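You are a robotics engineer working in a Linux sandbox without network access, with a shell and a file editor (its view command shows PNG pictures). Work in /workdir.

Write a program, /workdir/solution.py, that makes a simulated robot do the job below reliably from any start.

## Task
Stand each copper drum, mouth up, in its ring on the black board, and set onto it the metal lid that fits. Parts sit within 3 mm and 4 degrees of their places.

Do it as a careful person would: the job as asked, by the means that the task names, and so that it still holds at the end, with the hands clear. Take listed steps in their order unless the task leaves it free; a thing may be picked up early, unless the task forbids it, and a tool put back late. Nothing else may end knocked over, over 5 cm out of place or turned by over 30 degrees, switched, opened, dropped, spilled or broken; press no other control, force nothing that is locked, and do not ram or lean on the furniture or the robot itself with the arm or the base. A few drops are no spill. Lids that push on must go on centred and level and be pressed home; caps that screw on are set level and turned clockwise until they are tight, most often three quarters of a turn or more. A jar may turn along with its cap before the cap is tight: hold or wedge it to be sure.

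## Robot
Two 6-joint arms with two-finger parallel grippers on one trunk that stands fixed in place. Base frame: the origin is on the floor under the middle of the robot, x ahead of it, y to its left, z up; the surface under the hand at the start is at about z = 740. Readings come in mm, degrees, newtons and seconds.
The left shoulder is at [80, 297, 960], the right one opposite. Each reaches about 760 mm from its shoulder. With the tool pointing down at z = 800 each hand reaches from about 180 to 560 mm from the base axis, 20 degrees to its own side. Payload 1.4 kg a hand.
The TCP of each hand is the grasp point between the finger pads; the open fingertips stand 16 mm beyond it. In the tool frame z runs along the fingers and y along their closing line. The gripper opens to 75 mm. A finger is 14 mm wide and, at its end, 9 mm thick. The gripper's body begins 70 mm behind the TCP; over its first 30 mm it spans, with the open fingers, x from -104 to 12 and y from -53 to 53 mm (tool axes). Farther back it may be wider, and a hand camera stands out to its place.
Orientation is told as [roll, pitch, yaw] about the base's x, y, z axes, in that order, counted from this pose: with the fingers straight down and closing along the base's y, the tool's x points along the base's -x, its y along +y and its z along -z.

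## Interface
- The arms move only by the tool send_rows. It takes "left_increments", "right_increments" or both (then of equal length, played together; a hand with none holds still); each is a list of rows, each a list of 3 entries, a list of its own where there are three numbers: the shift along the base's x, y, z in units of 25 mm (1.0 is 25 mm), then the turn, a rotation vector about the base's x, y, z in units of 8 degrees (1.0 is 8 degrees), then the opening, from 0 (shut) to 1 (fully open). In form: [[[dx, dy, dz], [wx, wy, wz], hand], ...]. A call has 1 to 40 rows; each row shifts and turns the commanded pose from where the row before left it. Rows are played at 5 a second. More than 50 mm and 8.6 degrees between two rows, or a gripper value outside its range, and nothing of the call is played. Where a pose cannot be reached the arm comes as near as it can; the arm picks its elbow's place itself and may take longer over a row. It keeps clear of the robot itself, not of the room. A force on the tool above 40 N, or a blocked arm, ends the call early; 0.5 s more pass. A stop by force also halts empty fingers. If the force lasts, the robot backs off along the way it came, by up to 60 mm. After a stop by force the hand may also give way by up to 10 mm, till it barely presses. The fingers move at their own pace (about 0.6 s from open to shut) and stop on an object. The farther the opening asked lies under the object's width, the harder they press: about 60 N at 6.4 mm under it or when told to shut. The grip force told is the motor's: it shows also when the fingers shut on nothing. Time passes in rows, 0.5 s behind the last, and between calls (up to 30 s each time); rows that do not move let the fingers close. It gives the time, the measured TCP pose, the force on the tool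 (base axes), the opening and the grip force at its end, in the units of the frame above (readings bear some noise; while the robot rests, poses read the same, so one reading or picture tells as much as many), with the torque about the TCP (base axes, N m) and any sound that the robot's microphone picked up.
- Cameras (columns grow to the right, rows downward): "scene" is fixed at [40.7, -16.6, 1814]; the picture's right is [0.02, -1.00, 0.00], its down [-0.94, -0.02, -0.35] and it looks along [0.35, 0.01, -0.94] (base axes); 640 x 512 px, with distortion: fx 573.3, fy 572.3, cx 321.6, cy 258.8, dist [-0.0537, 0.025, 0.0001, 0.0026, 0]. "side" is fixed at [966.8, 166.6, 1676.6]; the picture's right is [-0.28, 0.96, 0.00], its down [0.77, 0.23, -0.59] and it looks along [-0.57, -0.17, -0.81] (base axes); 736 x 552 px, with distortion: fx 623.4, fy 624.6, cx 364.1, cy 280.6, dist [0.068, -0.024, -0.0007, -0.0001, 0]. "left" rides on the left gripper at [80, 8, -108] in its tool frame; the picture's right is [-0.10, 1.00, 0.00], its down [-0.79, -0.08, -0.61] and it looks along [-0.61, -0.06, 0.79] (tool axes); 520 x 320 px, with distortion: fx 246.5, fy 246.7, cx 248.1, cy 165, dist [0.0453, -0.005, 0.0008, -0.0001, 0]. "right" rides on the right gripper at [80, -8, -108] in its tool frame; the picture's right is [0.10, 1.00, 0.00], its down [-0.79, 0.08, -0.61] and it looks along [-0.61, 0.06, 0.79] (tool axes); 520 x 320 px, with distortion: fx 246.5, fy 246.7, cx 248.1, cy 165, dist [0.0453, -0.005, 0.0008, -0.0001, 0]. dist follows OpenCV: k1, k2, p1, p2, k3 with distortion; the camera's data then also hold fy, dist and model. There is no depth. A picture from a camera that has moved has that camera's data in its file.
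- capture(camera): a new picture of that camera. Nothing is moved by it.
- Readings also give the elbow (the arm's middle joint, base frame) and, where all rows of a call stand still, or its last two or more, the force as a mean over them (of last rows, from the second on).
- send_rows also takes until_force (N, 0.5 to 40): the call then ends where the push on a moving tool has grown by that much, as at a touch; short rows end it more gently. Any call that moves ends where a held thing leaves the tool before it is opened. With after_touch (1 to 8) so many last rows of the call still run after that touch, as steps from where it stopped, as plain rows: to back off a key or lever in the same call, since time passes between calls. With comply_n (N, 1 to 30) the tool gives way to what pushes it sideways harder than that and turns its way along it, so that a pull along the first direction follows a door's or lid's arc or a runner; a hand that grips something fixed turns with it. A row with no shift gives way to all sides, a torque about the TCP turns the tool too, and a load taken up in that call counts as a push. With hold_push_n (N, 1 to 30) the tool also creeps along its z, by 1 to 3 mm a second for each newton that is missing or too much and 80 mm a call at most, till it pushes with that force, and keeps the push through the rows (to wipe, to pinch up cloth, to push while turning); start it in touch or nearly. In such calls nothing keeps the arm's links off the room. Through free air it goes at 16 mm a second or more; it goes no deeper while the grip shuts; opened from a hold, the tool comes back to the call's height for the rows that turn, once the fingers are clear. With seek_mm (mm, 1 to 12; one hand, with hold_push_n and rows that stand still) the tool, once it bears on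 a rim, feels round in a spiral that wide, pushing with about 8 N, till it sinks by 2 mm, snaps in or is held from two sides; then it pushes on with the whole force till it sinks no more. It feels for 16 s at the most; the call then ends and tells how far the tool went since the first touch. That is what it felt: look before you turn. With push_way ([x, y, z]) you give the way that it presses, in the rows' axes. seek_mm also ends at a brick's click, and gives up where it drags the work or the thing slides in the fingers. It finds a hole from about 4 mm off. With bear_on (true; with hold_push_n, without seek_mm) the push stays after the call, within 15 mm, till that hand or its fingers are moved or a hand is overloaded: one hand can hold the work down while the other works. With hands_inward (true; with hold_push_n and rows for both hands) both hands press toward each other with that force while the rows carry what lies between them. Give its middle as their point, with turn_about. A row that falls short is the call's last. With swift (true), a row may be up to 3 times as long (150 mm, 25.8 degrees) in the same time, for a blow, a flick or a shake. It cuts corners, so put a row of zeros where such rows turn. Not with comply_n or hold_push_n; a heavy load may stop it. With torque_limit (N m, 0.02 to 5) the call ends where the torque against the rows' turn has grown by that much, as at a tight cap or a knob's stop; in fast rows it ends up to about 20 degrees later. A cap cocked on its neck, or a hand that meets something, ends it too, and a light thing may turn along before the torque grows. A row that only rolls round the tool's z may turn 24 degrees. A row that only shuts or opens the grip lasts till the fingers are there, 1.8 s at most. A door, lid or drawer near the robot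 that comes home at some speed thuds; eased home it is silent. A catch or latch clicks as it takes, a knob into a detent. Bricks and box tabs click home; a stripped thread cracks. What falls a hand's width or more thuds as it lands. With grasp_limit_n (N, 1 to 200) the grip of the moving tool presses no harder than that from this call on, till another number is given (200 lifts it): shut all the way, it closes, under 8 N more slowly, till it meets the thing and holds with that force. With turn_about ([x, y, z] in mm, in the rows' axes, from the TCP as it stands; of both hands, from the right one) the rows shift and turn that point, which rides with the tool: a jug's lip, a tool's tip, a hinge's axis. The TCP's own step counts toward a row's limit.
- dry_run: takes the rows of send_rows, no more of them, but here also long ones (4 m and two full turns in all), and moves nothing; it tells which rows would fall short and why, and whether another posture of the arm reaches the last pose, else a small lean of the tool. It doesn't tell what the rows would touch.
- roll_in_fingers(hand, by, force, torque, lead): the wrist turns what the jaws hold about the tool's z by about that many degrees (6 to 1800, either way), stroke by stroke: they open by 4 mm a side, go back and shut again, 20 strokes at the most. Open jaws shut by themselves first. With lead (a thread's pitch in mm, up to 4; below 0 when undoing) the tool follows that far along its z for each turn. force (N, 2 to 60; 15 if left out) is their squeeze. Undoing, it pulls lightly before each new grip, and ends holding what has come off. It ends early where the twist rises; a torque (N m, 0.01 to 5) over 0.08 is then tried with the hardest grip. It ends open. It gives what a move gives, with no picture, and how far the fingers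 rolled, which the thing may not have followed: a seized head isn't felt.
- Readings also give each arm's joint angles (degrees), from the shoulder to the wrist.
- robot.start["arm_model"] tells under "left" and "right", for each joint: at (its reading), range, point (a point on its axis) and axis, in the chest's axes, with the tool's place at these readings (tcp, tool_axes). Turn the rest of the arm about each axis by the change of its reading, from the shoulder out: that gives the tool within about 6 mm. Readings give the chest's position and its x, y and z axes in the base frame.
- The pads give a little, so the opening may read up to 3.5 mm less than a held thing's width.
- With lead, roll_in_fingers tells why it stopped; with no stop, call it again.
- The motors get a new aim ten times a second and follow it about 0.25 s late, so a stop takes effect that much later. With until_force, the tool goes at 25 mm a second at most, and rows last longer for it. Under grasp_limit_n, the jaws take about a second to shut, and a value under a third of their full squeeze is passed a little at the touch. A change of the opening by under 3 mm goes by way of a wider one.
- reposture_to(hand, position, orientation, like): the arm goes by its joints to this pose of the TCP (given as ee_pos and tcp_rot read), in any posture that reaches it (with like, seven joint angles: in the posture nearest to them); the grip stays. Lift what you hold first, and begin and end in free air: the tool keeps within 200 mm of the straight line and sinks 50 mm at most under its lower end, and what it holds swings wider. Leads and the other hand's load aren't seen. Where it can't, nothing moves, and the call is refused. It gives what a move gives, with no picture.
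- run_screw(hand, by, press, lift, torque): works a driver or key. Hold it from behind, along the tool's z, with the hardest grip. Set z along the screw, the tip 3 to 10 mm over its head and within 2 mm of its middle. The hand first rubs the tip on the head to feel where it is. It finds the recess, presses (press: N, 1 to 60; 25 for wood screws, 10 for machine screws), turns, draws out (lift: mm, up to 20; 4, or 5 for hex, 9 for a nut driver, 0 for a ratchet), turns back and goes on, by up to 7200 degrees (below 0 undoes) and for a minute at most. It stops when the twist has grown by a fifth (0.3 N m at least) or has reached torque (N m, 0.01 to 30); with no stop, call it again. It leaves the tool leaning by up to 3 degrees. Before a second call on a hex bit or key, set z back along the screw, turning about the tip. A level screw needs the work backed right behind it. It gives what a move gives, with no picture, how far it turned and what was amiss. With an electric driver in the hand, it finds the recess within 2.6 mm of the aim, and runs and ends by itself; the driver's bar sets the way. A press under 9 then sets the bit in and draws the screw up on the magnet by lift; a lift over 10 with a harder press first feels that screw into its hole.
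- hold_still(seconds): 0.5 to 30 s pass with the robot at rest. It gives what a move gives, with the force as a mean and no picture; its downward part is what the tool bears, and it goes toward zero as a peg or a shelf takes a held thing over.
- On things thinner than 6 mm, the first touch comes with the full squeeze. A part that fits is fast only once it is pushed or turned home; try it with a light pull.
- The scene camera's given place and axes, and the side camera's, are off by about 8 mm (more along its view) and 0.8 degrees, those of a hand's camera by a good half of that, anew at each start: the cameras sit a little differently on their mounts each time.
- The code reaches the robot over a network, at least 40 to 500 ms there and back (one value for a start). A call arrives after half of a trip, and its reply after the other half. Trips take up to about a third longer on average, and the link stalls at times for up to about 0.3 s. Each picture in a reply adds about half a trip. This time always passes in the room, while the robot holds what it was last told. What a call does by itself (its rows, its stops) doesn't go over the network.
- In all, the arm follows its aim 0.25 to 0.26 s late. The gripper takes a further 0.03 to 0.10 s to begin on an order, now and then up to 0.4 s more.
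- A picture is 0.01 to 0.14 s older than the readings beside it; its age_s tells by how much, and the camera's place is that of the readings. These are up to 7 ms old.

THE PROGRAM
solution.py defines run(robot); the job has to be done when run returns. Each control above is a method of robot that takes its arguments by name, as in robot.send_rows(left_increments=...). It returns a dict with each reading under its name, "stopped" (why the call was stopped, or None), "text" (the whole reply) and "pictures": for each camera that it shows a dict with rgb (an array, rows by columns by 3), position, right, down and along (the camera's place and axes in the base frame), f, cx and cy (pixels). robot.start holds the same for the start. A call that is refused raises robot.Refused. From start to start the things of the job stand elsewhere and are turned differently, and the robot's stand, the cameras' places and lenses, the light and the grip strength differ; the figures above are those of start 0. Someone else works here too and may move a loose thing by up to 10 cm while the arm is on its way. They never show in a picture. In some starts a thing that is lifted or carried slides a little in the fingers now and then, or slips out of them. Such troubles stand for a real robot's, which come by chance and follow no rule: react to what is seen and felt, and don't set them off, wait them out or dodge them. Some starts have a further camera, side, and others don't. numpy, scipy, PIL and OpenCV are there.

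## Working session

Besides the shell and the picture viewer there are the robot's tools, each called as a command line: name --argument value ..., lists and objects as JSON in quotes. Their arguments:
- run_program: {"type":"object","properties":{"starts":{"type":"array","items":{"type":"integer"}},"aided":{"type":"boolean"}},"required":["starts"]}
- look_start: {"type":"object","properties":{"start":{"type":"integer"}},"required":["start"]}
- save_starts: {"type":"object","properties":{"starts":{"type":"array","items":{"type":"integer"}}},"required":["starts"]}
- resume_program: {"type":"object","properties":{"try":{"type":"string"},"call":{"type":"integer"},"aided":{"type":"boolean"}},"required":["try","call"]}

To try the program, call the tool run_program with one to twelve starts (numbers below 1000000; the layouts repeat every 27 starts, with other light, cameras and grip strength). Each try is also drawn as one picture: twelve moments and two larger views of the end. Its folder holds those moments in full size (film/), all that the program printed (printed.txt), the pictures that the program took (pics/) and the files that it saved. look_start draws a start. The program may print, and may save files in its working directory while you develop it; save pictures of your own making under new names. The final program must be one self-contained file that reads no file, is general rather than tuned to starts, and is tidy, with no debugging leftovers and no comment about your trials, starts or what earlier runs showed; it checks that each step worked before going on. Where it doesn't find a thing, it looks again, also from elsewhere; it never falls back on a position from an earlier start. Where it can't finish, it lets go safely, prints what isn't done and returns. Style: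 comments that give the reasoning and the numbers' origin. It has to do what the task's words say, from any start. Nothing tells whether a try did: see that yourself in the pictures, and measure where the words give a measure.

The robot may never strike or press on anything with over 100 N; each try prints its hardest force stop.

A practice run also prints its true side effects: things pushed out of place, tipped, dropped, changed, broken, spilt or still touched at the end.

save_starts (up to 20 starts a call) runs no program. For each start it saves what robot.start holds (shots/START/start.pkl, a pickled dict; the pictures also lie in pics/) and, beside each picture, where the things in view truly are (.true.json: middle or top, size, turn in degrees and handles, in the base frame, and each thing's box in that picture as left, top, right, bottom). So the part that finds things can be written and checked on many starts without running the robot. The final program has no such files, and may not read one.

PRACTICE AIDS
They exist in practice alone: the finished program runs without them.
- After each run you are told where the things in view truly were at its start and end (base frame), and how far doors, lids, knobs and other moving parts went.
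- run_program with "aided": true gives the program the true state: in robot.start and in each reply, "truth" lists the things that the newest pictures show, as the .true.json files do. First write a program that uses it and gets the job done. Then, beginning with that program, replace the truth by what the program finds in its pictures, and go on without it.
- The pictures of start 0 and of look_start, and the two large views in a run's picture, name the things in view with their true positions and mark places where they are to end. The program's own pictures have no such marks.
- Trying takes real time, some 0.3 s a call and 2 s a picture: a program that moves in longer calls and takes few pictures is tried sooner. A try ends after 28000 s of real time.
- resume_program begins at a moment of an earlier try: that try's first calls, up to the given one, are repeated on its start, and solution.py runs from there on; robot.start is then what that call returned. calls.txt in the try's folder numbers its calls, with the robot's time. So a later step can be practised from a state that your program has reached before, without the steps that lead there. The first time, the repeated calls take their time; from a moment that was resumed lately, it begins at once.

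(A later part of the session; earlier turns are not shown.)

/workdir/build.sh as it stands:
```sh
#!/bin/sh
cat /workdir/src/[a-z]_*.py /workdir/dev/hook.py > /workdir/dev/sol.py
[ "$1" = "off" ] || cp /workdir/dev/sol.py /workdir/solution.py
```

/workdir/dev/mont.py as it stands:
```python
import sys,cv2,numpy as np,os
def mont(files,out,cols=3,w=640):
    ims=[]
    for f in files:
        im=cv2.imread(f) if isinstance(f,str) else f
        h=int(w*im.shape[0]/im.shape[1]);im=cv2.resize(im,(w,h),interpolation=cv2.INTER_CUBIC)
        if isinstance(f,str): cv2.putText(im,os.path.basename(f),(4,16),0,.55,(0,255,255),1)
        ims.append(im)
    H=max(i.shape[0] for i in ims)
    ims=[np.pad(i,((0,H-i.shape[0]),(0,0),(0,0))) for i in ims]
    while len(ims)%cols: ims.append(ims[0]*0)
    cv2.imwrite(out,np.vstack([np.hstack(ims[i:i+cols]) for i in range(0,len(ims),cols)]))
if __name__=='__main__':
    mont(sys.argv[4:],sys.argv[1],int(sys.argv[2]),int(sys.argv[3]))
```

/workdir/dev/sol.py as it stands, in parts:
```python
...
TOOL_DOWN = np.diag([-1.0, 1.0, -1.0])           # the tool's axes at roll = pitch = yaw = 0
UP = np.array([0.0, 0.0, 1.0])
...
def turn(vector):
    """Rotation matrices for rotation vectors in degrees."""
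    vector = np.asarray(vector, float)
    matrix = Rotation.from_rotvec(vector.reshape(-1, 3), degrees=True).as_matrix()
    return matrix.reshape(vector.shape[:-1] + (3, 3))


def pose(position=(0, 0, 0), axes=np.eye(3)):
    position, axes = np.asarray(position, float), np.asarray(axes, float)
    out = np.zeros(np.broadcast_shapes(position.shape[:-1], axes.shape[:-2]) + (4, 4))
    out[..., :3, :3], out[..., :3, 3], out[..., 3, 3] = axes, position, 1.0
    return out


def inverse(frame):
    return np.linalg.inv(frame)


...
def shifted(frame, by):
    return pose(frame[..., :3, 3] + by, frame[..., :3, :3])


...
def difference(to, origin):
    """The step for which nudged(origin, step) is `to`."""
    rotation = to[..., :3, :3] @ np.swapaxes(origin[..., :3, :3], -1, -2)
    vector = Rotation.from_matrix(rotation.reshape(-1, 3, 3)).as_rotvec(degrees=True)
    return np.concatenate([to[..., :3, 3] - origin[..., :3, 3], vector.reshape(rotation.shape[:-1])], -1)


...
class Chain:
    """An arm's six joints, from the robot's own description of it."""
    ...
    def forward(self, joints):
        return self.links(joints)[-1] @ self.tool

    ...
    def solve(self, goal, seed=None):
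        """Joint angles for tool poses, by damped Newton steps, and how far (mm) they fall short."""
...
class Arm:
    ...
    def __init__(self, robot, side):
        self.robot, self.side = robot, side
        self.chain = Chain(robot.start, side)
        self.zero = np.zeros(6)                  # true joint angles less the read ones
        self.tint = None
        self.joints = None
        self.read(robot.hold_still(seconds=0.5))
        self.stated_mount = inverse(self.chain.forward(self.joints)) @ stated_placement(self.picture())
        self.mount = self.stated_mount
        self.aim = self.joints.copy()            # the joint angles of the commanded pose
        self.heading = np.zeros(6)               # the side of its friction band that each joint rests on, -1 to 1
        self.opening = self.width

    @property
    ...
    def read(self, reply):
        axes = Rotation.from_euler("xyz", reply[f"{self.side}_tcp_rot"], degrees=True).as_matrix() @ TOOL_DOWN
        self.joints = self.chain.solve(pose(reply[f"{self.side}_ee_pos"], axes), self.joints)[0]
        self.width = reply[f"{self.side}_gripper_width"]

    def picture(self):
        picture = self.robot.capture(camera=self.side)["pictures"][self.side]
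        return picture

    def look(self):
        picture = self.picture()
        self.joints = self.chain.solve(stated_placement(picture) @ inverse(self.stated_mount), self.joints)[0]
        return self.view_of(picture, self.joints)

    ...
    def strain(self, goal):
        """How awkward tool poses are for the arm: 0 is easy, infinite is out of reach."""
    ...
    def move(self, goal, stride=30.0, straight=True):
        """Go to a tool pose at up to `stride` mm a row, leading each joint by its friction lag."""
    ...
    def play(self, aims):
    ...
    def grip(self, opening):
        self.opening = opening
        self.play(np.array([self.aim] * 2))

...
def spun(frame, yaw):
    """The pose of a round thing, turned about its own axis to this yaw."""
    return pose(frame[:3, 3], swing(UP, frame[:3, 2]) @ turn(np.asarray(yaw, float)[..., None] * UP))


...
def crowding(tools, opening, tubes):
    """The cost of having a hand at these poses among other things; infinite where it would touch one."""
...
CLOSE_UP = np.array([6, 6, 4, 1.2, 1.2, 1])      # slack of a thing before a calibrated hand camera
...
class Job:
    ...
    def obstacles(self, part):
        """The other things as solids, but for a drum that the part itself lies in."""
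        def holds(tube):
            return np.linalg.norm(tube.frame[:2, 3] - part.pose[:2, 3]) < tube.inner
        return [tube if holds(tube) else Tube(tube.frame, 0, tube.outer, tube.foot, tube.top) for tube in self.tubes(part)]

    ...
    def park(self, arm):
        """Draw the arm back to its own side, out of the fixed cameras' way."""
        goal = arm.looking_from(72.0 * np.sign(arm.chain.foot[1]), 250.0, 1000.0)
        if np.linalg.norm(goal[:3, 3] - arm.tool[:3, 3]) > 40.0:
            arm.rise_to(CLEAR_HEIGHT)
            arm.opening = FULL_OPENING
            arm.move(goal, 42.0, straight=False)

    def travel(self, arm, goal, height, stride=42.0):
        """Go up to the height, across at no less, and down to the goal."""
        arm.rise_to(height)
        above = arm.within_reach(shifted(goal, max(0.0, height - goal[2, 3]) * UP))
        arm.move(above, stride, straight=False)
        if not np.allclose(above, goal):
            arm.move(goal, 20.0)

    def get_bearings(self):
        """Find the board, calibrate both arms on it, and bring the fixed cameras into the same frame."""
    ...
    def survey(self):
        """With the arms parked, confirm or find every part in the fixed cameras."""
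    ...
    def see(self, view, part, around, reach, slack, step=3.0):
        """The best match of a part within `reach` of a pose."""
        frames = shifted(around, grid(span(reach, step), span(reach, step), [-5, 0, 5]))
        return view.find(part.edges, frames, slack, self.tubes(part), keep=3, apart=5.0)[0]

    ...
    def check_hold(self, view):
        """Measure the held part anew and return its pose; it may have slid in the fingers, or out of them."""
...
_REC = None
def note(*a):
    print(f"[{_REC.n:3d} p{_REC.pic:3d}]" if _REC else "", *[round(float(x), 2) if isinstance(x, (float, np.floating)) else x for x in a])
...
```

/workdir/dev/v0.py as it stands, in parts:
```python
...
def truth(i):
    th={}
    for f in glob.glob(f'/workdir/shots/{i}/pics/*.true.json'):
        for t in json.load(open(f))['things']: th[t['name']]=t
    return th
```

run_program --starts '[5]' --aided true

```text
start 5: the program crashed; ended at 87 s after 45 calls; force stops 0; side effects: none; picture: runs/005_start5/film.png
truly, at the start (base frame, mm): small sample drum middle [372.0, 143.0, 766.0], turned 157.0 degrees; small sample lid middle [494.0, -319.0, 764.0], turned -92.0 degrees; medium sample drum middle [581.0, 8.0, 770.0], turned -33.0 degrees; medium sample lid middle [408.0, -648.0, 764.0], turned 7.0 degrees; large sample drum middle [512.0, -169.0, 774.0], turned -93.0 degrees; large sample lid middle [547.0, -519.0, 764.0], turned -90.0 degrees
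truly, at the end (base frame, mm): small sample drum middle [372.0, 143.0, 766.0], turned 157.0 degrees; small sample lid middle [494.0, -319.0, 764.0], turned -92.0 degrees; medium sample drum middle [581.0, 8.0, 770.0], turned -33.0 degrees; medium sample lid middle [408.0, -648.0, 764.0], turned 7.0 degrees; large sample drum middle [526.0, -170.0, 774.0], turned -100.0 degrees; large sample lid middle [547.0, -519.0, 764.0], turned -90.0 degrees; leaflet middle [798.0, -246.0, 873.0], turned -90.0 degrees
m 0.93 [ 518.9 -170.3  742.2]
[ 28 p 14]   found medium drum 0.91 [586.6   6.2 743.3]
[ 29 p 14]       mv r [ 518.9 -229.8  880. ] len 507.02 err [ 0.1 -3.3  0.4  0.3  0.1  0.2] F [-8.5, -1.2, -0.9]
[ 30 p 14]       mv r [ 518.9 -229.8  858. ] len 22.59 err [ 1.5 -1.6  1.2 -0.4 -0.6 -0.1] F [1.5, 0.0, 0.8]
[ 31 p 15] TRY 0 0 0.53 [ 522.2 -169.8  741.7]
[ 32 p 15]       mv r [ 522.3 -229.   834.9] len 24.68 err [ 2.5  0.1 -1.5  0.  -0.4 -0. ] F [-0.5, -1.0, 1.5]
[ 33 p 15]       mv r [ 522.3 -229.1  809.9] len 23.61 err [ 0.7  1.   1.9  0.1 -0.4 -0. ] F [2.3, 0.5, 1.0]
[ 34 p 16]  open  0.57 moved [-0.7  0.3  0.6  0.7  0.  -0. ] tcp [  1.3 -58.2   2.2]
[ 36 p 17]  shut  3.7 0.79 moved [ 7.9  1.   1.1  0.7 -0.1 -0. ] tcp [ -8.1 -57.6   2. ]
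[ 37 p 17]       mv r [ 522.  -227.1  837.2] len 25.0 err [ -4.3  -2.2 -13.7  -1.    1.4  -0. ] F [-5.0, -1.1, -4.6]
[ 38 p 18]   held 0.77 0.87 126 3.6 [-0.4 -0.3 -0.8 -0.5  0.1  0. ] tcp in part [ -7.8 -57.9  70.3]
[ 39 p 18]       mv r [ 522.  -227.1  810.2] len 14.77 err [ 5.2 -0.5  6.8 -0.6 -1.1 -0. ] F [0.9, -0.5, -0.8]
[ 41 p 18]       mv r [ 527.1 -225.   866.8] len 50.0 err [-4.9 -0.1 -5.6 -0.2  1.   0.1] F [7.9, 1.1, 0.2]
[ 42 p 18]       mv r [ 522.2 -225.1  880. ] len 18.76 err [-3.1 -0.4 -4.  -0.1  1.2  0.1] F [-7.3, -0.3, -3.5]
[ 43 p 18]       mv r [ 530.2 -228.3  880. ] len 12.15 err [ 3.   0.9  5.   0.1 -0.4 -0.2] F [6.7, 2.0, 1.1]
[ 44 p 18]       mv r [ 530.2 -228.3  850. ] len 35.1 err [ 1.1 -1.9  6.9  0.1 -1.1  0.1] F [4.9, 1.0, 2.2]
[ 45 p 19] TRY 0 8 0.51 [ 539.  -173.2  742. ]
cpu 13.770836608
Traceback (most recent call last):
  File "solution.py", line 1124, in run
    try: _run(_REC)
         ~~~~^^^^^^
  File "solution.py", line 1140, in _run
    arm.move(start @ grasp @ pose((0, 0, -25)), 10)
    ~~~~~~~~^^^^^^^^^^^^^^^^^^^^^^^^^^^^^^^^^^^^^^^
  File "solution.py", line 1110, in _mv
    t0 = self.tool; _move(self, goal, *a, **k)
                    ~~~~~^^^^^^^^^^^^^^^^^^^^^
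  File "solution.py", line 582, in move
    way = self.route(goal, straight) - self.zero
          ~~~~~~~~~~^^^^^^^^^^^^^^^^
  File "solution.py", line 571, in route
    raise Trouble(f"the {self.side} arm cannot reach {goal[:3, 3].round()}")
<run_path>.Trouble: the right arm cannot reach [ 539. -232.  827.]
```

```bash
cd /workdir && ls runs/005_start5 && cat > dev/plays.py <<'E'
import pickle, sys, numpy as np
np.set_printoptions(suppress=True, linewidth=220, precision=2, formatter={'float': lambda x: f"{x:6.2f}"})
P = pickle.load(open(sys.argv[1] + '/plays.pkl', 'rb'))
for side, n, j0, a0, aims, j1, w in P:
    if len(sys.argv) > 2 and side[0] != sys.argv[2]: continue
    print(side[0], f"{n:3d}", 'q', np.round(j1).astype(int), 'dq', j1 - j0, 'aim-q', aims[-1] - j1, f"{w:.0f}")
E
python3 dev/plays.py runs/005_start5; python3 dev/mont.py /tmp/m.png 2 780 $(ls runs/005_start5/pics/*right.png | tail -5 | head -4)
```

```text
calls.txt
film
film.png
log.pkl
pics
plays.pkl
printed.txt
solution.py
l   5 q [-72   4  95  80  90   0] dq [-46.15  -1.53  -8.02   8.96  -0.78  25.55] aim-q [ -0.33   0.20  -0.56   0.52  -0.20   0.32] 75
r   6 q [-72   5  95  81  90   0] dq [-31.52   0.58  -9.30   9.49  -0.51  40.28] aim-q [ -0.13   0.01  -0.13  -0.02  -0.30   0.32] 75
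l   9 q [49 20 75 83 89 24] dq [120.42  16.03 -19.99   2.99  -0.43  24.02] aim-q [  0.35   0.91  -1.38   0.58   0.16   0.21] 75
l  11 q [56 35 64 82 85 56] dq [  7.94  14.49 -11.51  -1.37  -4.27  32.25] aim-q [  0.37   1.30  -1.75   0.46  -0.43   0.37] 75
l  13 q [68 38 65 66 93 14] dq [ 11.29   3.30   1.02 -15.77   7.44 -42.60] aim-q [  0.33   1.01  -0.33  -0.02   0.36  -0.27] 75
l  15 q [55 41 66 73 90 70] dq [-13.07   3.06   1.44   7.48  -2.50  55.92] aim-q [ -0.28   0.60   0.36   0.22  -0.38   0.22] 75
l  17 q [-72   5  95  80  90   0] dq [-126.73 -36.22  29.14   6.40  -0.34 -69.63] aim-q [ -0.26  -0.47   0.19   0.57  -0.18  -0.16] 75
r  18 q [  6   8  89  83  89 -19] dq [ 77.73   2.94  -5.60   2.03  -0.54 -19.07] aim-q [  0.39   0.29  -0.52   0.21   0.24  -0.26] 75
r  20 q [12 13 94 78 89 12] dq [  6.49   5.03   5.02  -4.69  -0.30  31.14] aim-q [  0.23   0.93   0.04  -0.37  -0.17   0.17] 75
r  22 q [ 18  -8 123  53  93  13] dq [  6.29 -21.78  28.74 -24.48   3.62   1.13] aim-q [  0.01  -0.45   0.34   0.03   0.43   0.27] 75
r  24 q [  7  16 103  61  90  22] dq [-11.06  24.72 -19.41   7.35  -2.44   9.25] aim-q [ -0.31   1.11  -1.33   0.77  -0.52   0.35] 75
r  26 q [-72   5  95  80  90   1] dq [-78.92 -11.55  -8.35  19.63  -0.45 -21.52] aim-q [ -0.78   0.05  -1.36   0.46  -0.42  -1.02] 75
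r  29 q [ 7 58 41 80 88  8] dq [ 78.64  53.66 -54.34  -0.16  -1.63   6.75] aim-q [  0.10   1.22  -1.24   0.29  -0.02   0.15] 44
r  30 q [ 8 63 36 82 89  8] dq [  0.43   4.91  -4.25   1.67   0.88   0.72] aim-q [  0.17   1.84  -2.07   1.09   0.14   0.12] 44
r  32 q [ 8 66 37 79 89  8] dq [  0.22   2.30   1.45  -3.63  -0.16   0.08] aim-q [  0.27   1.11   0.08  -0.01  -0.32   0.19] 44
r  33 q [ 8 65 43 73 89  8] dq [  0.09  -0.54   5.96  -5.44  -0.10   0.09] aim-q [  0.20   0.76  -0.23   0.27  -0.29   0.12] 44
r  35 q [ 8 65 43 74 88  9] dq [  0.08   0.06  -0.09   0.20  -0.37   0.31] aim-q [  0.17   0.65  -0.00  -0.08   0.16  -0.11] 4
r  37 q [ 8 66 40 78 89  9] dq [  0.07   0.58  -3.43   4.37   0.76   0.08] aim-q [  0.19  -0.57  -2.61   1.79  -0.52  -0.08] 4
r  39 q [ 8 66 42 74 89  9] dq [  0.08  -0.33   1.79  -4.05  -0.01   0.10] aim-q [  0.11  -0.79   0.43  -0.09  -1.27  -0.23] 4
r  40 q [ 8 66 41 74 88  9] dq [ -0.01   0.24  -0.40   0.22  -0.92  -0.01] aim-q [  0.12  -1.03   0.84  -0.31  -0.35  -0.23] 44
r  41 q [ 8 67 29 86 88  9] dq [  0.09   0.91 -11.73  11.84   0.05  -0.01] aim-q [  0.02   1.69  -4.63   2.51  -0.40  -0.21] 44
r  42 q [ 8 61 37 83 88  9] dq [ -0.03  -5.76   7.53  -3.61  -0.12  -0.12] aim-q [  0.00  -0.20  -2.26   0.89  -0.33  -0.15] 44
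r  43 q [ 8 59 39 78 89  8] dq [ -0.26  -2.30   1.84  -4.10   0.58  -0.09] aim-q [ -0.35  -1.06   0.54  -0.60   0.30  -0.74] 44
r  44 q [ 7 70 24 87 89  8] dq [ -0.21  11.06 -14.52   8.75   0.13  -0.49] aim-q [ -0.14   4.30  -7.04   3.87   0.28  -0.44] 44
```

View /tmp/m.png

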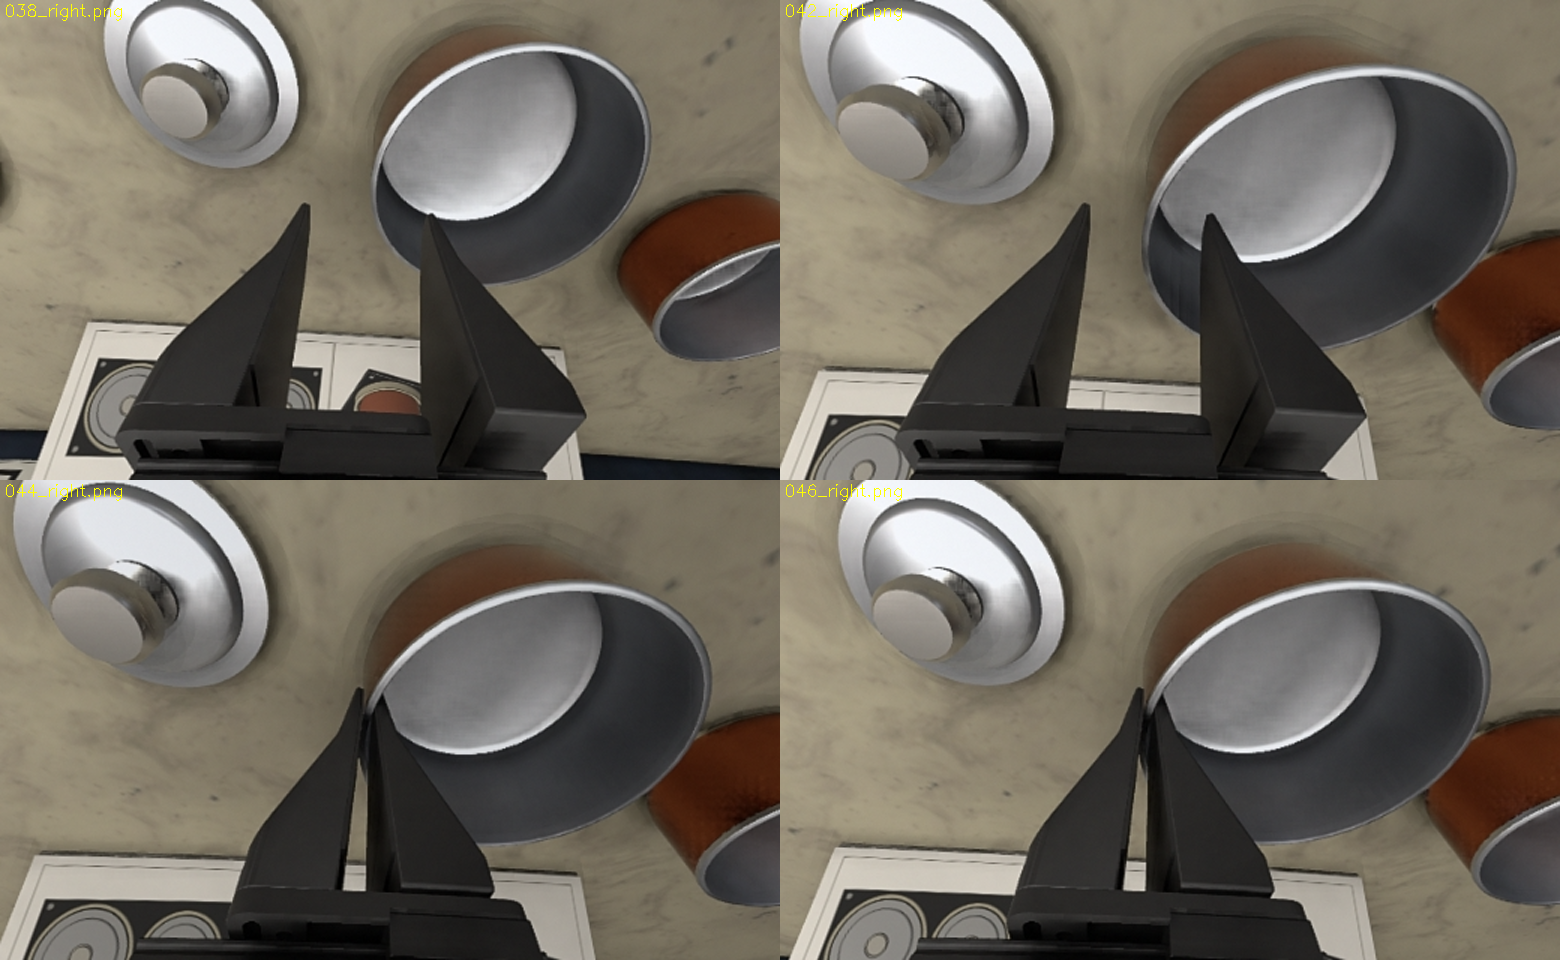

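```bash
cd /workdir && cat > dev/chk.py <<'E'
import sys, pickle, numpy as np
sys.path.insert(0, 'dev')
from sol import *
np.set_printoptions(suppress=True, linewidth=220, precision=2, formatter={'float': lambda x: f"{x:6.2f}"})
L = pickle.load(open(sys.argv[1] + '/log.pkl', 'rb'))
st = L[0][2]
ch = Chain(st, 'right')
print(st['arm_model']['right'])
cmd = None
for i, (k, kw, o) in enumerate(L):
    if k == 'send_rows' and 'right_increments' in kw:
        axes = Rotation.from_euler("xyz", o["right_tcp_rot"], degrees=True).as_matrix() @ TOOL_DOWN
        P = pose(o['right_ee_pos'], axes)
        q = np.array(o['right_joint angles'])
        print(i, q, ch.solve(P)[0], o['time_s'], len(kw['right_increments']))
print(L[41][2]['text']); print(L[44][2]['text'])
E
python3 dev/chk.py runs/005_start5
```

```text
{'at': [-40.56, 4.71, 0.0, 103.99, 71.06, 90.51, -40.33], 'range': [[-148.0, 173.0], [-88.0, 118.0], [0.0, 0.0], [2.0, 175.0], [-88.0, 88.0], [2.0, 178.0], [-118.0, 118.0]], 'point': [[60.0, -300.0, -40.9], [75.2, -313.0, 0.0], [75.2, -313.0, 0.0], [91.7, -327.1, 263.1], [282.6, -490.5, 241.4], [312.9, -516.4, 167.5], [282.7, -491.0, 132.1]], 'axis': [[0.0, 0.0, 1.0], [0.6502, 0.7598, 0.0], [0.0, 0.0, 0.0], [0.6502, 0.7598, 0.0], [0.6502, 0.7598, 0.0], [-0.7598, 0.6502, -0.0041], [-0.0026, -0.0094, -1.0]], 'slides': [False, False, False, False, False, False, False], 'tcp': [238.4, -492.1, 1.2], 'tool_axes': [[-1.0, 0.004, 0.0026], [0.004, 0.9999, -0.0094], [-0.0026, -0.0094, -1.0]]}
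6 [-72.00   5.30   0.00  94.70  80.60  90.00  -0.10] [-72.05   5.35  94.61  80.63  90.00  -0.06] 11.2 17
18 [  5.70   8.20   0.00  89.10  82.60  89.50 -19.10] [  5.68   8.30  89.01  82.66  89.47 -19.13] 42.8 23
20 [ 12.10  13.30   0.00  94.10  78.00  89.10  12.00] [ 12.17  13.33  94.03  77.97  89.17  12.01] 45.2 7
22 [ 18.40  -8.50   0.00 122.90  53.40  92.80  13.10] [ 18.46  -8.45 122.77  53.49  92.79  13.14] 47.2 5
24 [  7.40  16.30   0.00 103.40  60.90  90.30  22.40] [  7.41  16.27 103.36  60.84  90.35  22.40] 49.6 7
26 [-71.60   4.70   0.00  95.00  80.50  89.90   0.90] [-71.51   4.72  95.01  80.47  89.90   0.88] 53.5 14
29 [  7.10  58.40   0.00  40.60  80.40  88.20   7.60] [  7.14  58.38  40.67  80.31  88.27   7.63] 65.8 19
30 [  7.50  63.30   0.00  36.30  82.10  89.10   8.40] [  7.56  63.28  36.42  81.98  89.15   8.35] 67.1 3
32 [  7.70  65.90   0.00  37.30  78.80  88.90   8.40] [  7.70  65.80  37.45  78.70  88.91   8.39] 69.6 5
33 [  7.80  65.30   0.00  43.40  73.30  88.80   8.40] [  7.79  65.27  43.41  73.27  88.80   8.47] 71.7 7
35 [  7.80  65.30   0.00  43.30  73.50  88.30   8.60] [  7.82  65.38  43.18  73.61  88.36   8.70] 74.0 2
37 [  7.80  65.90   0.00  39.70  78.10  89.10   8.70] [  7.80  65.93  39.75  78.01  89.03   8.67] 76.7 6
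39 [  7.80  65.70   0.00  41.30  74.20  89.00   8.70] [  7.83  65.55  41.52  74.08  89.02   8.72] 78.7 5
40 [  7.80  65.60   0.00  41.50  74.10  88.10   8.70] [  7.82  65.80  41.12  74.30  88.10   8.71] 80.2 2
41 [  7.90  66.50   0.00  29.70  85.90  88.10   8.70] [  7.92  66.71  29.38  86.15  88.14   8.70] 82.7 8
42 [  7.90  60.70   0.00  37.40  82.30  88.00   8.60] [  7.89  60.95  36.92  82.54  88.02   8.58] 84.1 3
43 [  7.60  58.60   0.00  38.90  78.40  88.60   8.50] [  7.62  58.64  38.77  78.43  88.60   8.50] 85.2 2
44 [  7.40  69.30   0.00  25.10  86.70  88.80   8.00] [  7.42  69.72  24.22  87.19  88.73   8.01] 86.8 4
time_s: 82.7
left_ee_pos: [137.0, 537.2, 999.8]
left_tcp_rot: [-0.2, -0.2, 72.1]
left_wrist_force: [1.5, 2.3, 0.2]
left_torque: [0.03, 0.01, 0.01]
left_gripper_width: 75.1
left_grasp_force: 0.0
left_joint angles: [-72.2, 4.6, 0.0, 95.4, 79.9, 89.8, -0.1]
left_elbow: [70.5, 337.5, 1224.5]
right_ee_pos: [513.5, -224.9, 859.9]
right_tcp_rot: [1.5, 2.5, -0.8]
right_wrist_force: [7.9, 1.1, 0.2]
right_torque: [-0.09, 0.03, 0.02]
right_gripper_width: 43.7
right_grasp_force: 0.0
right_joint angles: [7.9, 66.5, 0.0, 29.7, 85.9, 88.1, 8.7]
right_elbow: [319.4, -262.9, 1064.7]
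right joints allow a turn about the tool's z of: [110.0, -130.0]
chest position: [0.0, -0.0, 960.0]
chest axes: [[1.0, 0.0, 0.0], [0.0, 1.0, 0.0], [0.0, 0.0, 1.0]]
time_s: 86.8
left_ee_pos: [137.0, 537.1, 999.8]
left_tcp_rot: [-0.2, -0.2, 72.1]
left_wrist_force: [0.9, 1.8, 0.1]
left_torque: [0.05, 0.03, 0.0]
left_gripper_width: 75.1
left_grasp_force: 0.2
left_joint angles: [-72.2, 4.5, 0.0, 95.4, 79.9, 89.8, -0.1]
left_elbow: [70.5, 337.5, 1224.5]
right_ee_pos: [522.6, -230.0, 855.3]
right_tcp_rot: [1.1, 1.3, -0.6]
right_wrist_force: [4.9, 1.0, 2.2]
right_torque: [-0.01, 0.04, -0.05]
right_gripper_width: 43.7
right_grasp_force: 0.2
right_joint angles: [7.4, 69.3, 0.0, 25.1, 86.7, 88.8, 8.0]
right_elbow: [324.5, -265.4, 1054.3]
right joints allow a turn about the tool's z of: [110.0, -130.0]
chest position: [0.0, -0.0, 960.0]
chest axes: [[1.0, 0.0, 0.0], [0.0, 1.0, 0.0], [0.0, 0.0, 1.0]]
```

```bash
cd /workdir && python3 - <<'E'
s=open('src/c_arm.py').read()
s=s.replace("""        self.aim = self.joints.copy()            # the joint angles of the commanded pose
        self.heading = np.zeros(6)               # the side of its friction band that each joint rests on, -1 to 1
        self.opening = self.width
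""","""        self.aim = None                          # the joint angles of the commanded pose
        self.heading = np.zeros(6)               # the side of its friction band that each joint rests on, -1 to 1
        self.opening = self.width
        self.anchor()
""")
s=s.replace("""    def picture(self):
""","""    def anchor(self):
        \"\"\"Rows count from the commanded pose, which no reading tells; a move to an absolute pose makes it known.\"\"\"
        here = self.chain.forward(self.joints)
        angles = Rotation.from_matrix(here[:3, :3] @ TOOL_DOWN).as_euler("xyz", degrees=True)
        self.aim = self.joints.copy()
        self.read(self.robot.reposture_to(hand=self.side, position=list(here[:3, 3]), orientation=list(angles),
                                          like=list(np.insert(self.joints, 2, 0.0))))

    def picture(self):
""")
open('src/c_arm.py','w').write(s)
E
cat > dev/exp1.py <<'E'

def _run(robot):
    job = Job(robot); job.get_bearings(); job.survey()
    print(_REC.log[3][2]['text'])
    part = job.drums[1]; arm = job.arms[0]
    for lean, depth, dx in ((0, -6, 0), (0, 0, -5), (0, 8, -10), (15, 0, 0), (15, 10, -5), (25, 10, 0)):
        grasp = pose((dx, (part.radius - 2), part.height - depth), turn([0, -lean, 0]) @ TOOL_DOWN)
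        yaws = np.arange(-180, 180, 10.); T = spun(part.pose, yaws) @ grasp
        yaw = yaws[(arm.strain(T) + arm.strain(shifted(T, 50 * UP)) + crowding(T, 44, job.obstacles(part)) + (yaws / 100) ** 2).argmin()]
        start = spun(part.pose, yaw)
        arm.opening = 44
        job.travel(arm, start @ grasp @ pose((0, 0, -50)), 860)
        m = job.see(arm.look(), part, start, 24, CLOSE_UP); start = spun(m.pose, yaw)
        note('TRY', lean, depth, yaw, m.score, start[:3, 3])
        if m.share < .5: job.park(arm); job.survey(); continue
        arm.move(start @ grasp @ pose((0, 0, -25)), 10)
        arm.move(start @ grasp, 6)
        m = job.see(arm.look(), part, start, 12, CLOSE_UP)
        note(' open ', m.score, 'moved', difference(m.pose, start), 'tcp', (inverse(m.pose) @ arm.tool)[:3, 3] - [0, 0, part.height])
        arm.grip(0)
        m = job.see(arm.look(), part, start, 15, CLOSE_UP)
        note(' shut ', arm.width, m.score, 'moved', difference(m.pose, start), 'tcp', (inverse(m.pose) @ arm.tool)[:3, 3] - [0, 0, part.height])
        job.held = (arm, part, inverse(arm.tool) @ m.pose)
        down = arm.tool
        arm.move(shifted(arm.tool, 25 * UP), 8)
        try: job.check_hold(arm.look())
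        except Trouble as t: note(t)
        arm.move(shifted(down, -2 * UP), 5)
        part.pose = pose((*m.pose[:2, 3], 740))
        arm.grip(44); arm.move(shifted(arm.tool, 50 * UP), 10)
    rng = np.random.default_rng(0)
    for base in (pose((330, 200, 900), TOOL_DOWN), pose((500, 200, 890), turn([0, -15, 0]) @ TOOL_DOWN)):
        arm.move(base, 20)
        for i in range(20):
            arm.play(np.array([arm.aim + rng.normal(0, 0.45, 6)] * 2))
E
./build.sh off; cat dev/sol.py dev/exp1.py > solution.py; python3 -c "
import sys; sys.path.insert(0,'dev')
from v0 import *
for i in range(27):
    t=truth(i); print(i, t if i==0 else '')
" | head -3
```

```text
0 {'small sample drum': {'name': 'small sample drum', 'centre': [364.0, 347.0, 766.0], 'size': [93.0, 93.0, 52.0], 'yaw': -102.0, 'tilt': 0, 'foot_top_z': [740.0, 792.0], 'box': [281, 56, 351, 128]}, 'small sample lid': {'name': 'small sample lid', 'centre': [494.0, -105.0, 764.0], 'size': [97.0, 97.0, 49.0], 'yaw': -90.0, 'tilt': 0, 'foot_top_z': [740.0, 789.0], 'handles': [[494.0, -105.0, 781.0]], 'box': [48, 148, 103, 188]}, 'medium sample drum': {'name': 'medium sample drum', 'centre': [527.0, 267.0, 770.0], 'size': [107.0, 107.0, 60.0], 'yaw': 7.0, 'tilt': 0, 'foot_top_z': [740.0, 800.0], 'box': [237, 150, 295, 207]}, 'medium sample lid': {'name': 'medium sample lid', 'centre': [439.0, -393.0, 764.0], 'size': [111.0, 111.0, 49.0], 'yaw': 138.0, 'tilt': 0, 'foot_top_z': [740.0, 789.0], 'handles': [[439.0, -393.0, 781.0]]}, 'large sample drum': {'name': 'large sample drum', 'centre': [505.0, 37.0, 774.0], 'size': [123.0, 123.0, 68.0], 'yaw': -90.0, 'tilt': 0, 'foot_top_z': [740.0, 808.0], 'box': [100, 144, 168, 206]}, 'large sample lid': {'name': 'large sample lid', 'centre': [569.0, -285.0, 764.0], 'size':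 [127.0, 127.0, 49.0], 'yaw': -172.0, 'tilt': 0, 'foot_top_z': [740.0, 789.0], 'handles': [[569.0, -285.0, 781.0]], 'box': [-22, 178, 49, 219]}}
1 
2 
```

run_program --starts '[0]' --aided true

```text
start 0: the program ran to its end; ended at 237 s after 153 calls; force stops 0; side effects: none; picture: runs/006_start0/film.png
truly, at the start (base frame, mm): small sample drum middle [364.0, 347.0, 766.0], turned -102.0 degrees; small sample lid middle [494.0, -105.0, 764.0], turned -90.0 degrees; medium sample drum middle [527.0, 267.0, 770.0], turned 7.0 degrees; medium sample lid middle [439.0, -393.0, 764.0], turned 138.0 degrees; large sample drum middle [505.0, 37.0, 774.0], turned -90.0 degrees; large sample lid middle [569.0, -285.0, 764.0], turned -172.0 degrees
truly, at the end (base frame, mm): small sample drum middle [364.0, 347.0, 766.0], turned -102.0 degrees; small sample lid middle [494.0, -105.0, 764.0], turned -90.0 degrees; medium sample drum middle [551.0, 296.0, 770.0], turned 20.0 degrees; medium sample lid middle [439.0, -393.0, 764.0], turned 138.0 degrees; large sample drum middle [505.0, 37.0, 774.0], turned -90.0 degrees; large sample lid middle [569.0, -285.0, 764.0], turned -172.0 degrees; leaflet middle [798.0, -34.0, 873.0], turned -90.0 degrees
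, -4.0]
[ 85 p 30]       mv l [521.5 326.9 860. ] len 21.72 err [-1.2 -0.   1.6 -0.2  0.2 -0. ] F [-2.5, 0.0, -1.3]
[ 86 p 30]       mv l [521.5 326.9 838.3] len 23.36 err [ 2.3  0.7  3.3 -0.1 -0.7 -0. ] F [-1.1, -0.3, 2.3]
[ 87 p 31] TRY 15 10 0.0 0.72 [541.5 280.4 737.7]
[ 88 p 31]       mv l [530.2 331.4 812.2] len 30.13 err [ 0.5  0.8 -1.5 -0.1 -0.1  0.1] F [-6.4, -0.1, 0.2]
[ 89 p 31]       mv l [536.6 331.6 788.1] len 23.46 err [-0.5 -1.1 -0.2 -0.   0.1 -0.2] F [-4.4, -0.8, 0.8]
[ 90 p 32]  open  0.52 moved [ 0.4 -1.6  1.4  0.3 -0.4 -0. ] tcp [ -5.6  52.1 -12. ]
[ 92 p 33]  shut  5.0 0.61 moved [ 3.  -1.4  0.6  0.3 -0.3 -0. ] tcp [ -6.7  51.  -11.8]
[ 93 p 33]       mv l [537.6 329.5 812. ] len 25.0 err [-10.3   1.1 -15.    0.1   2.5   0.2] F [-0.6, 0.0, -5.7]
[ 94 p 34]   held 0.58 0.7 116 4.9 [-0.2  0.2 -0.2  0.3 -0.1 -0. ] tcp in part [-6.4 51.  48.1]
[ 95 p 34]       mv l [537.6 329.5 785. ] len 15.72 err [ 2.6  1.6  5.9  0.5 -0.4 -0. ] F [-1.3, -0.1, -0.9]
[ 97 p 34]       mv l [540.1 329.9 840.7] len 50.0 err [ 3.6 -0.1  4.1 -0.  -1.2  0.1] F [-1.0, 0.7, -2.2]
[ 98 p 34]       mv l [543.7 329.8 860. ] len 15.18 err [ 1.2  0.4  1.6 -0.  -0.3  0.1] F [4.0, -0.4, -2.2]
[ 99 p 34]       mv l [523.4 330.5 860. ] len 21.59 err [ 2.6 -0.1  0.7 -0.2 -0.  -0. ] F [6.5, -0.1, 0.4]
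[100 p 34]       mv l [523.4 330.5 835.3] len 25.55 err [-0.1 -0.1  5.2  0.  -0.7 -0. ] F [0.6, 0.0, 2.1]
[101 p 35] TRY 25 10 0.0 0.65 [546.1 287.  738.5]
[102 p 35]       mv l [535.9 338.2 811.4] len 32.32 err [-2.8 -2.3 -1.8 -0.1  0.4  0.1] F [-5.2, -0.7, 0.7]
[103 p 35]       mv l [546.3 338.3 788.7] len 24.91 err [-0.1  1.4  0.7  0.1  0.1 -0.2] F [-5.4, -1.8, 2.0]
[104 p 36]  open  0.55 moved [ 1.2 -3.  -0.1 -0.3  0.  -0. ] tcp [-1.4 55.4 -8.9]
[106 p 37]  shut  4.4 0.54 moved [ 5.2  3.2  0.6 -1.   1.2  0. ] tcp [-2.8 50.2 -8.2]
[107 p 37]       mv l [549.8 341.  815.4] len 25.0 err [-13.7  -1.  -18.   -0.3   3.9   0.1] F [-0.4, -0.2, -5.2]
[108 p 38]   held 0.64 0.72 105 4.4 [ 0.3 -1.8 -1.4 -1.3 -0.1 -0. ] tcp in part [-3.3 50.7 54.4]
[109 p 38]       mv l [549.8 341.  788.4] len 16.72 err [ 1.4  1.9  5.9  0.2 -0.6  0.1] F [-0.7, -1.3, -1.1]
[111 p 38]       mv l [555.6 343.2 845.4] len 50.0 err [ 4.   0.   4.2  0.  -0.8 -0.1] F [-1.0, -0.1, -3.2]
[112 p 38]       mv l [330. 200. 900.] len 275.27 err [-3.4 -1.9  4.1 -0.5  0.  -0.1] F [1.5, -0.7, -0.1]
[133 p 38]       mv l [500. 200. 890.] len 176.83 err [ 7.7 -2.4  1.8 -0.6 -1.1  0.3] F [4.1, -3.4, 1.8]
cpu 22.896055336
```

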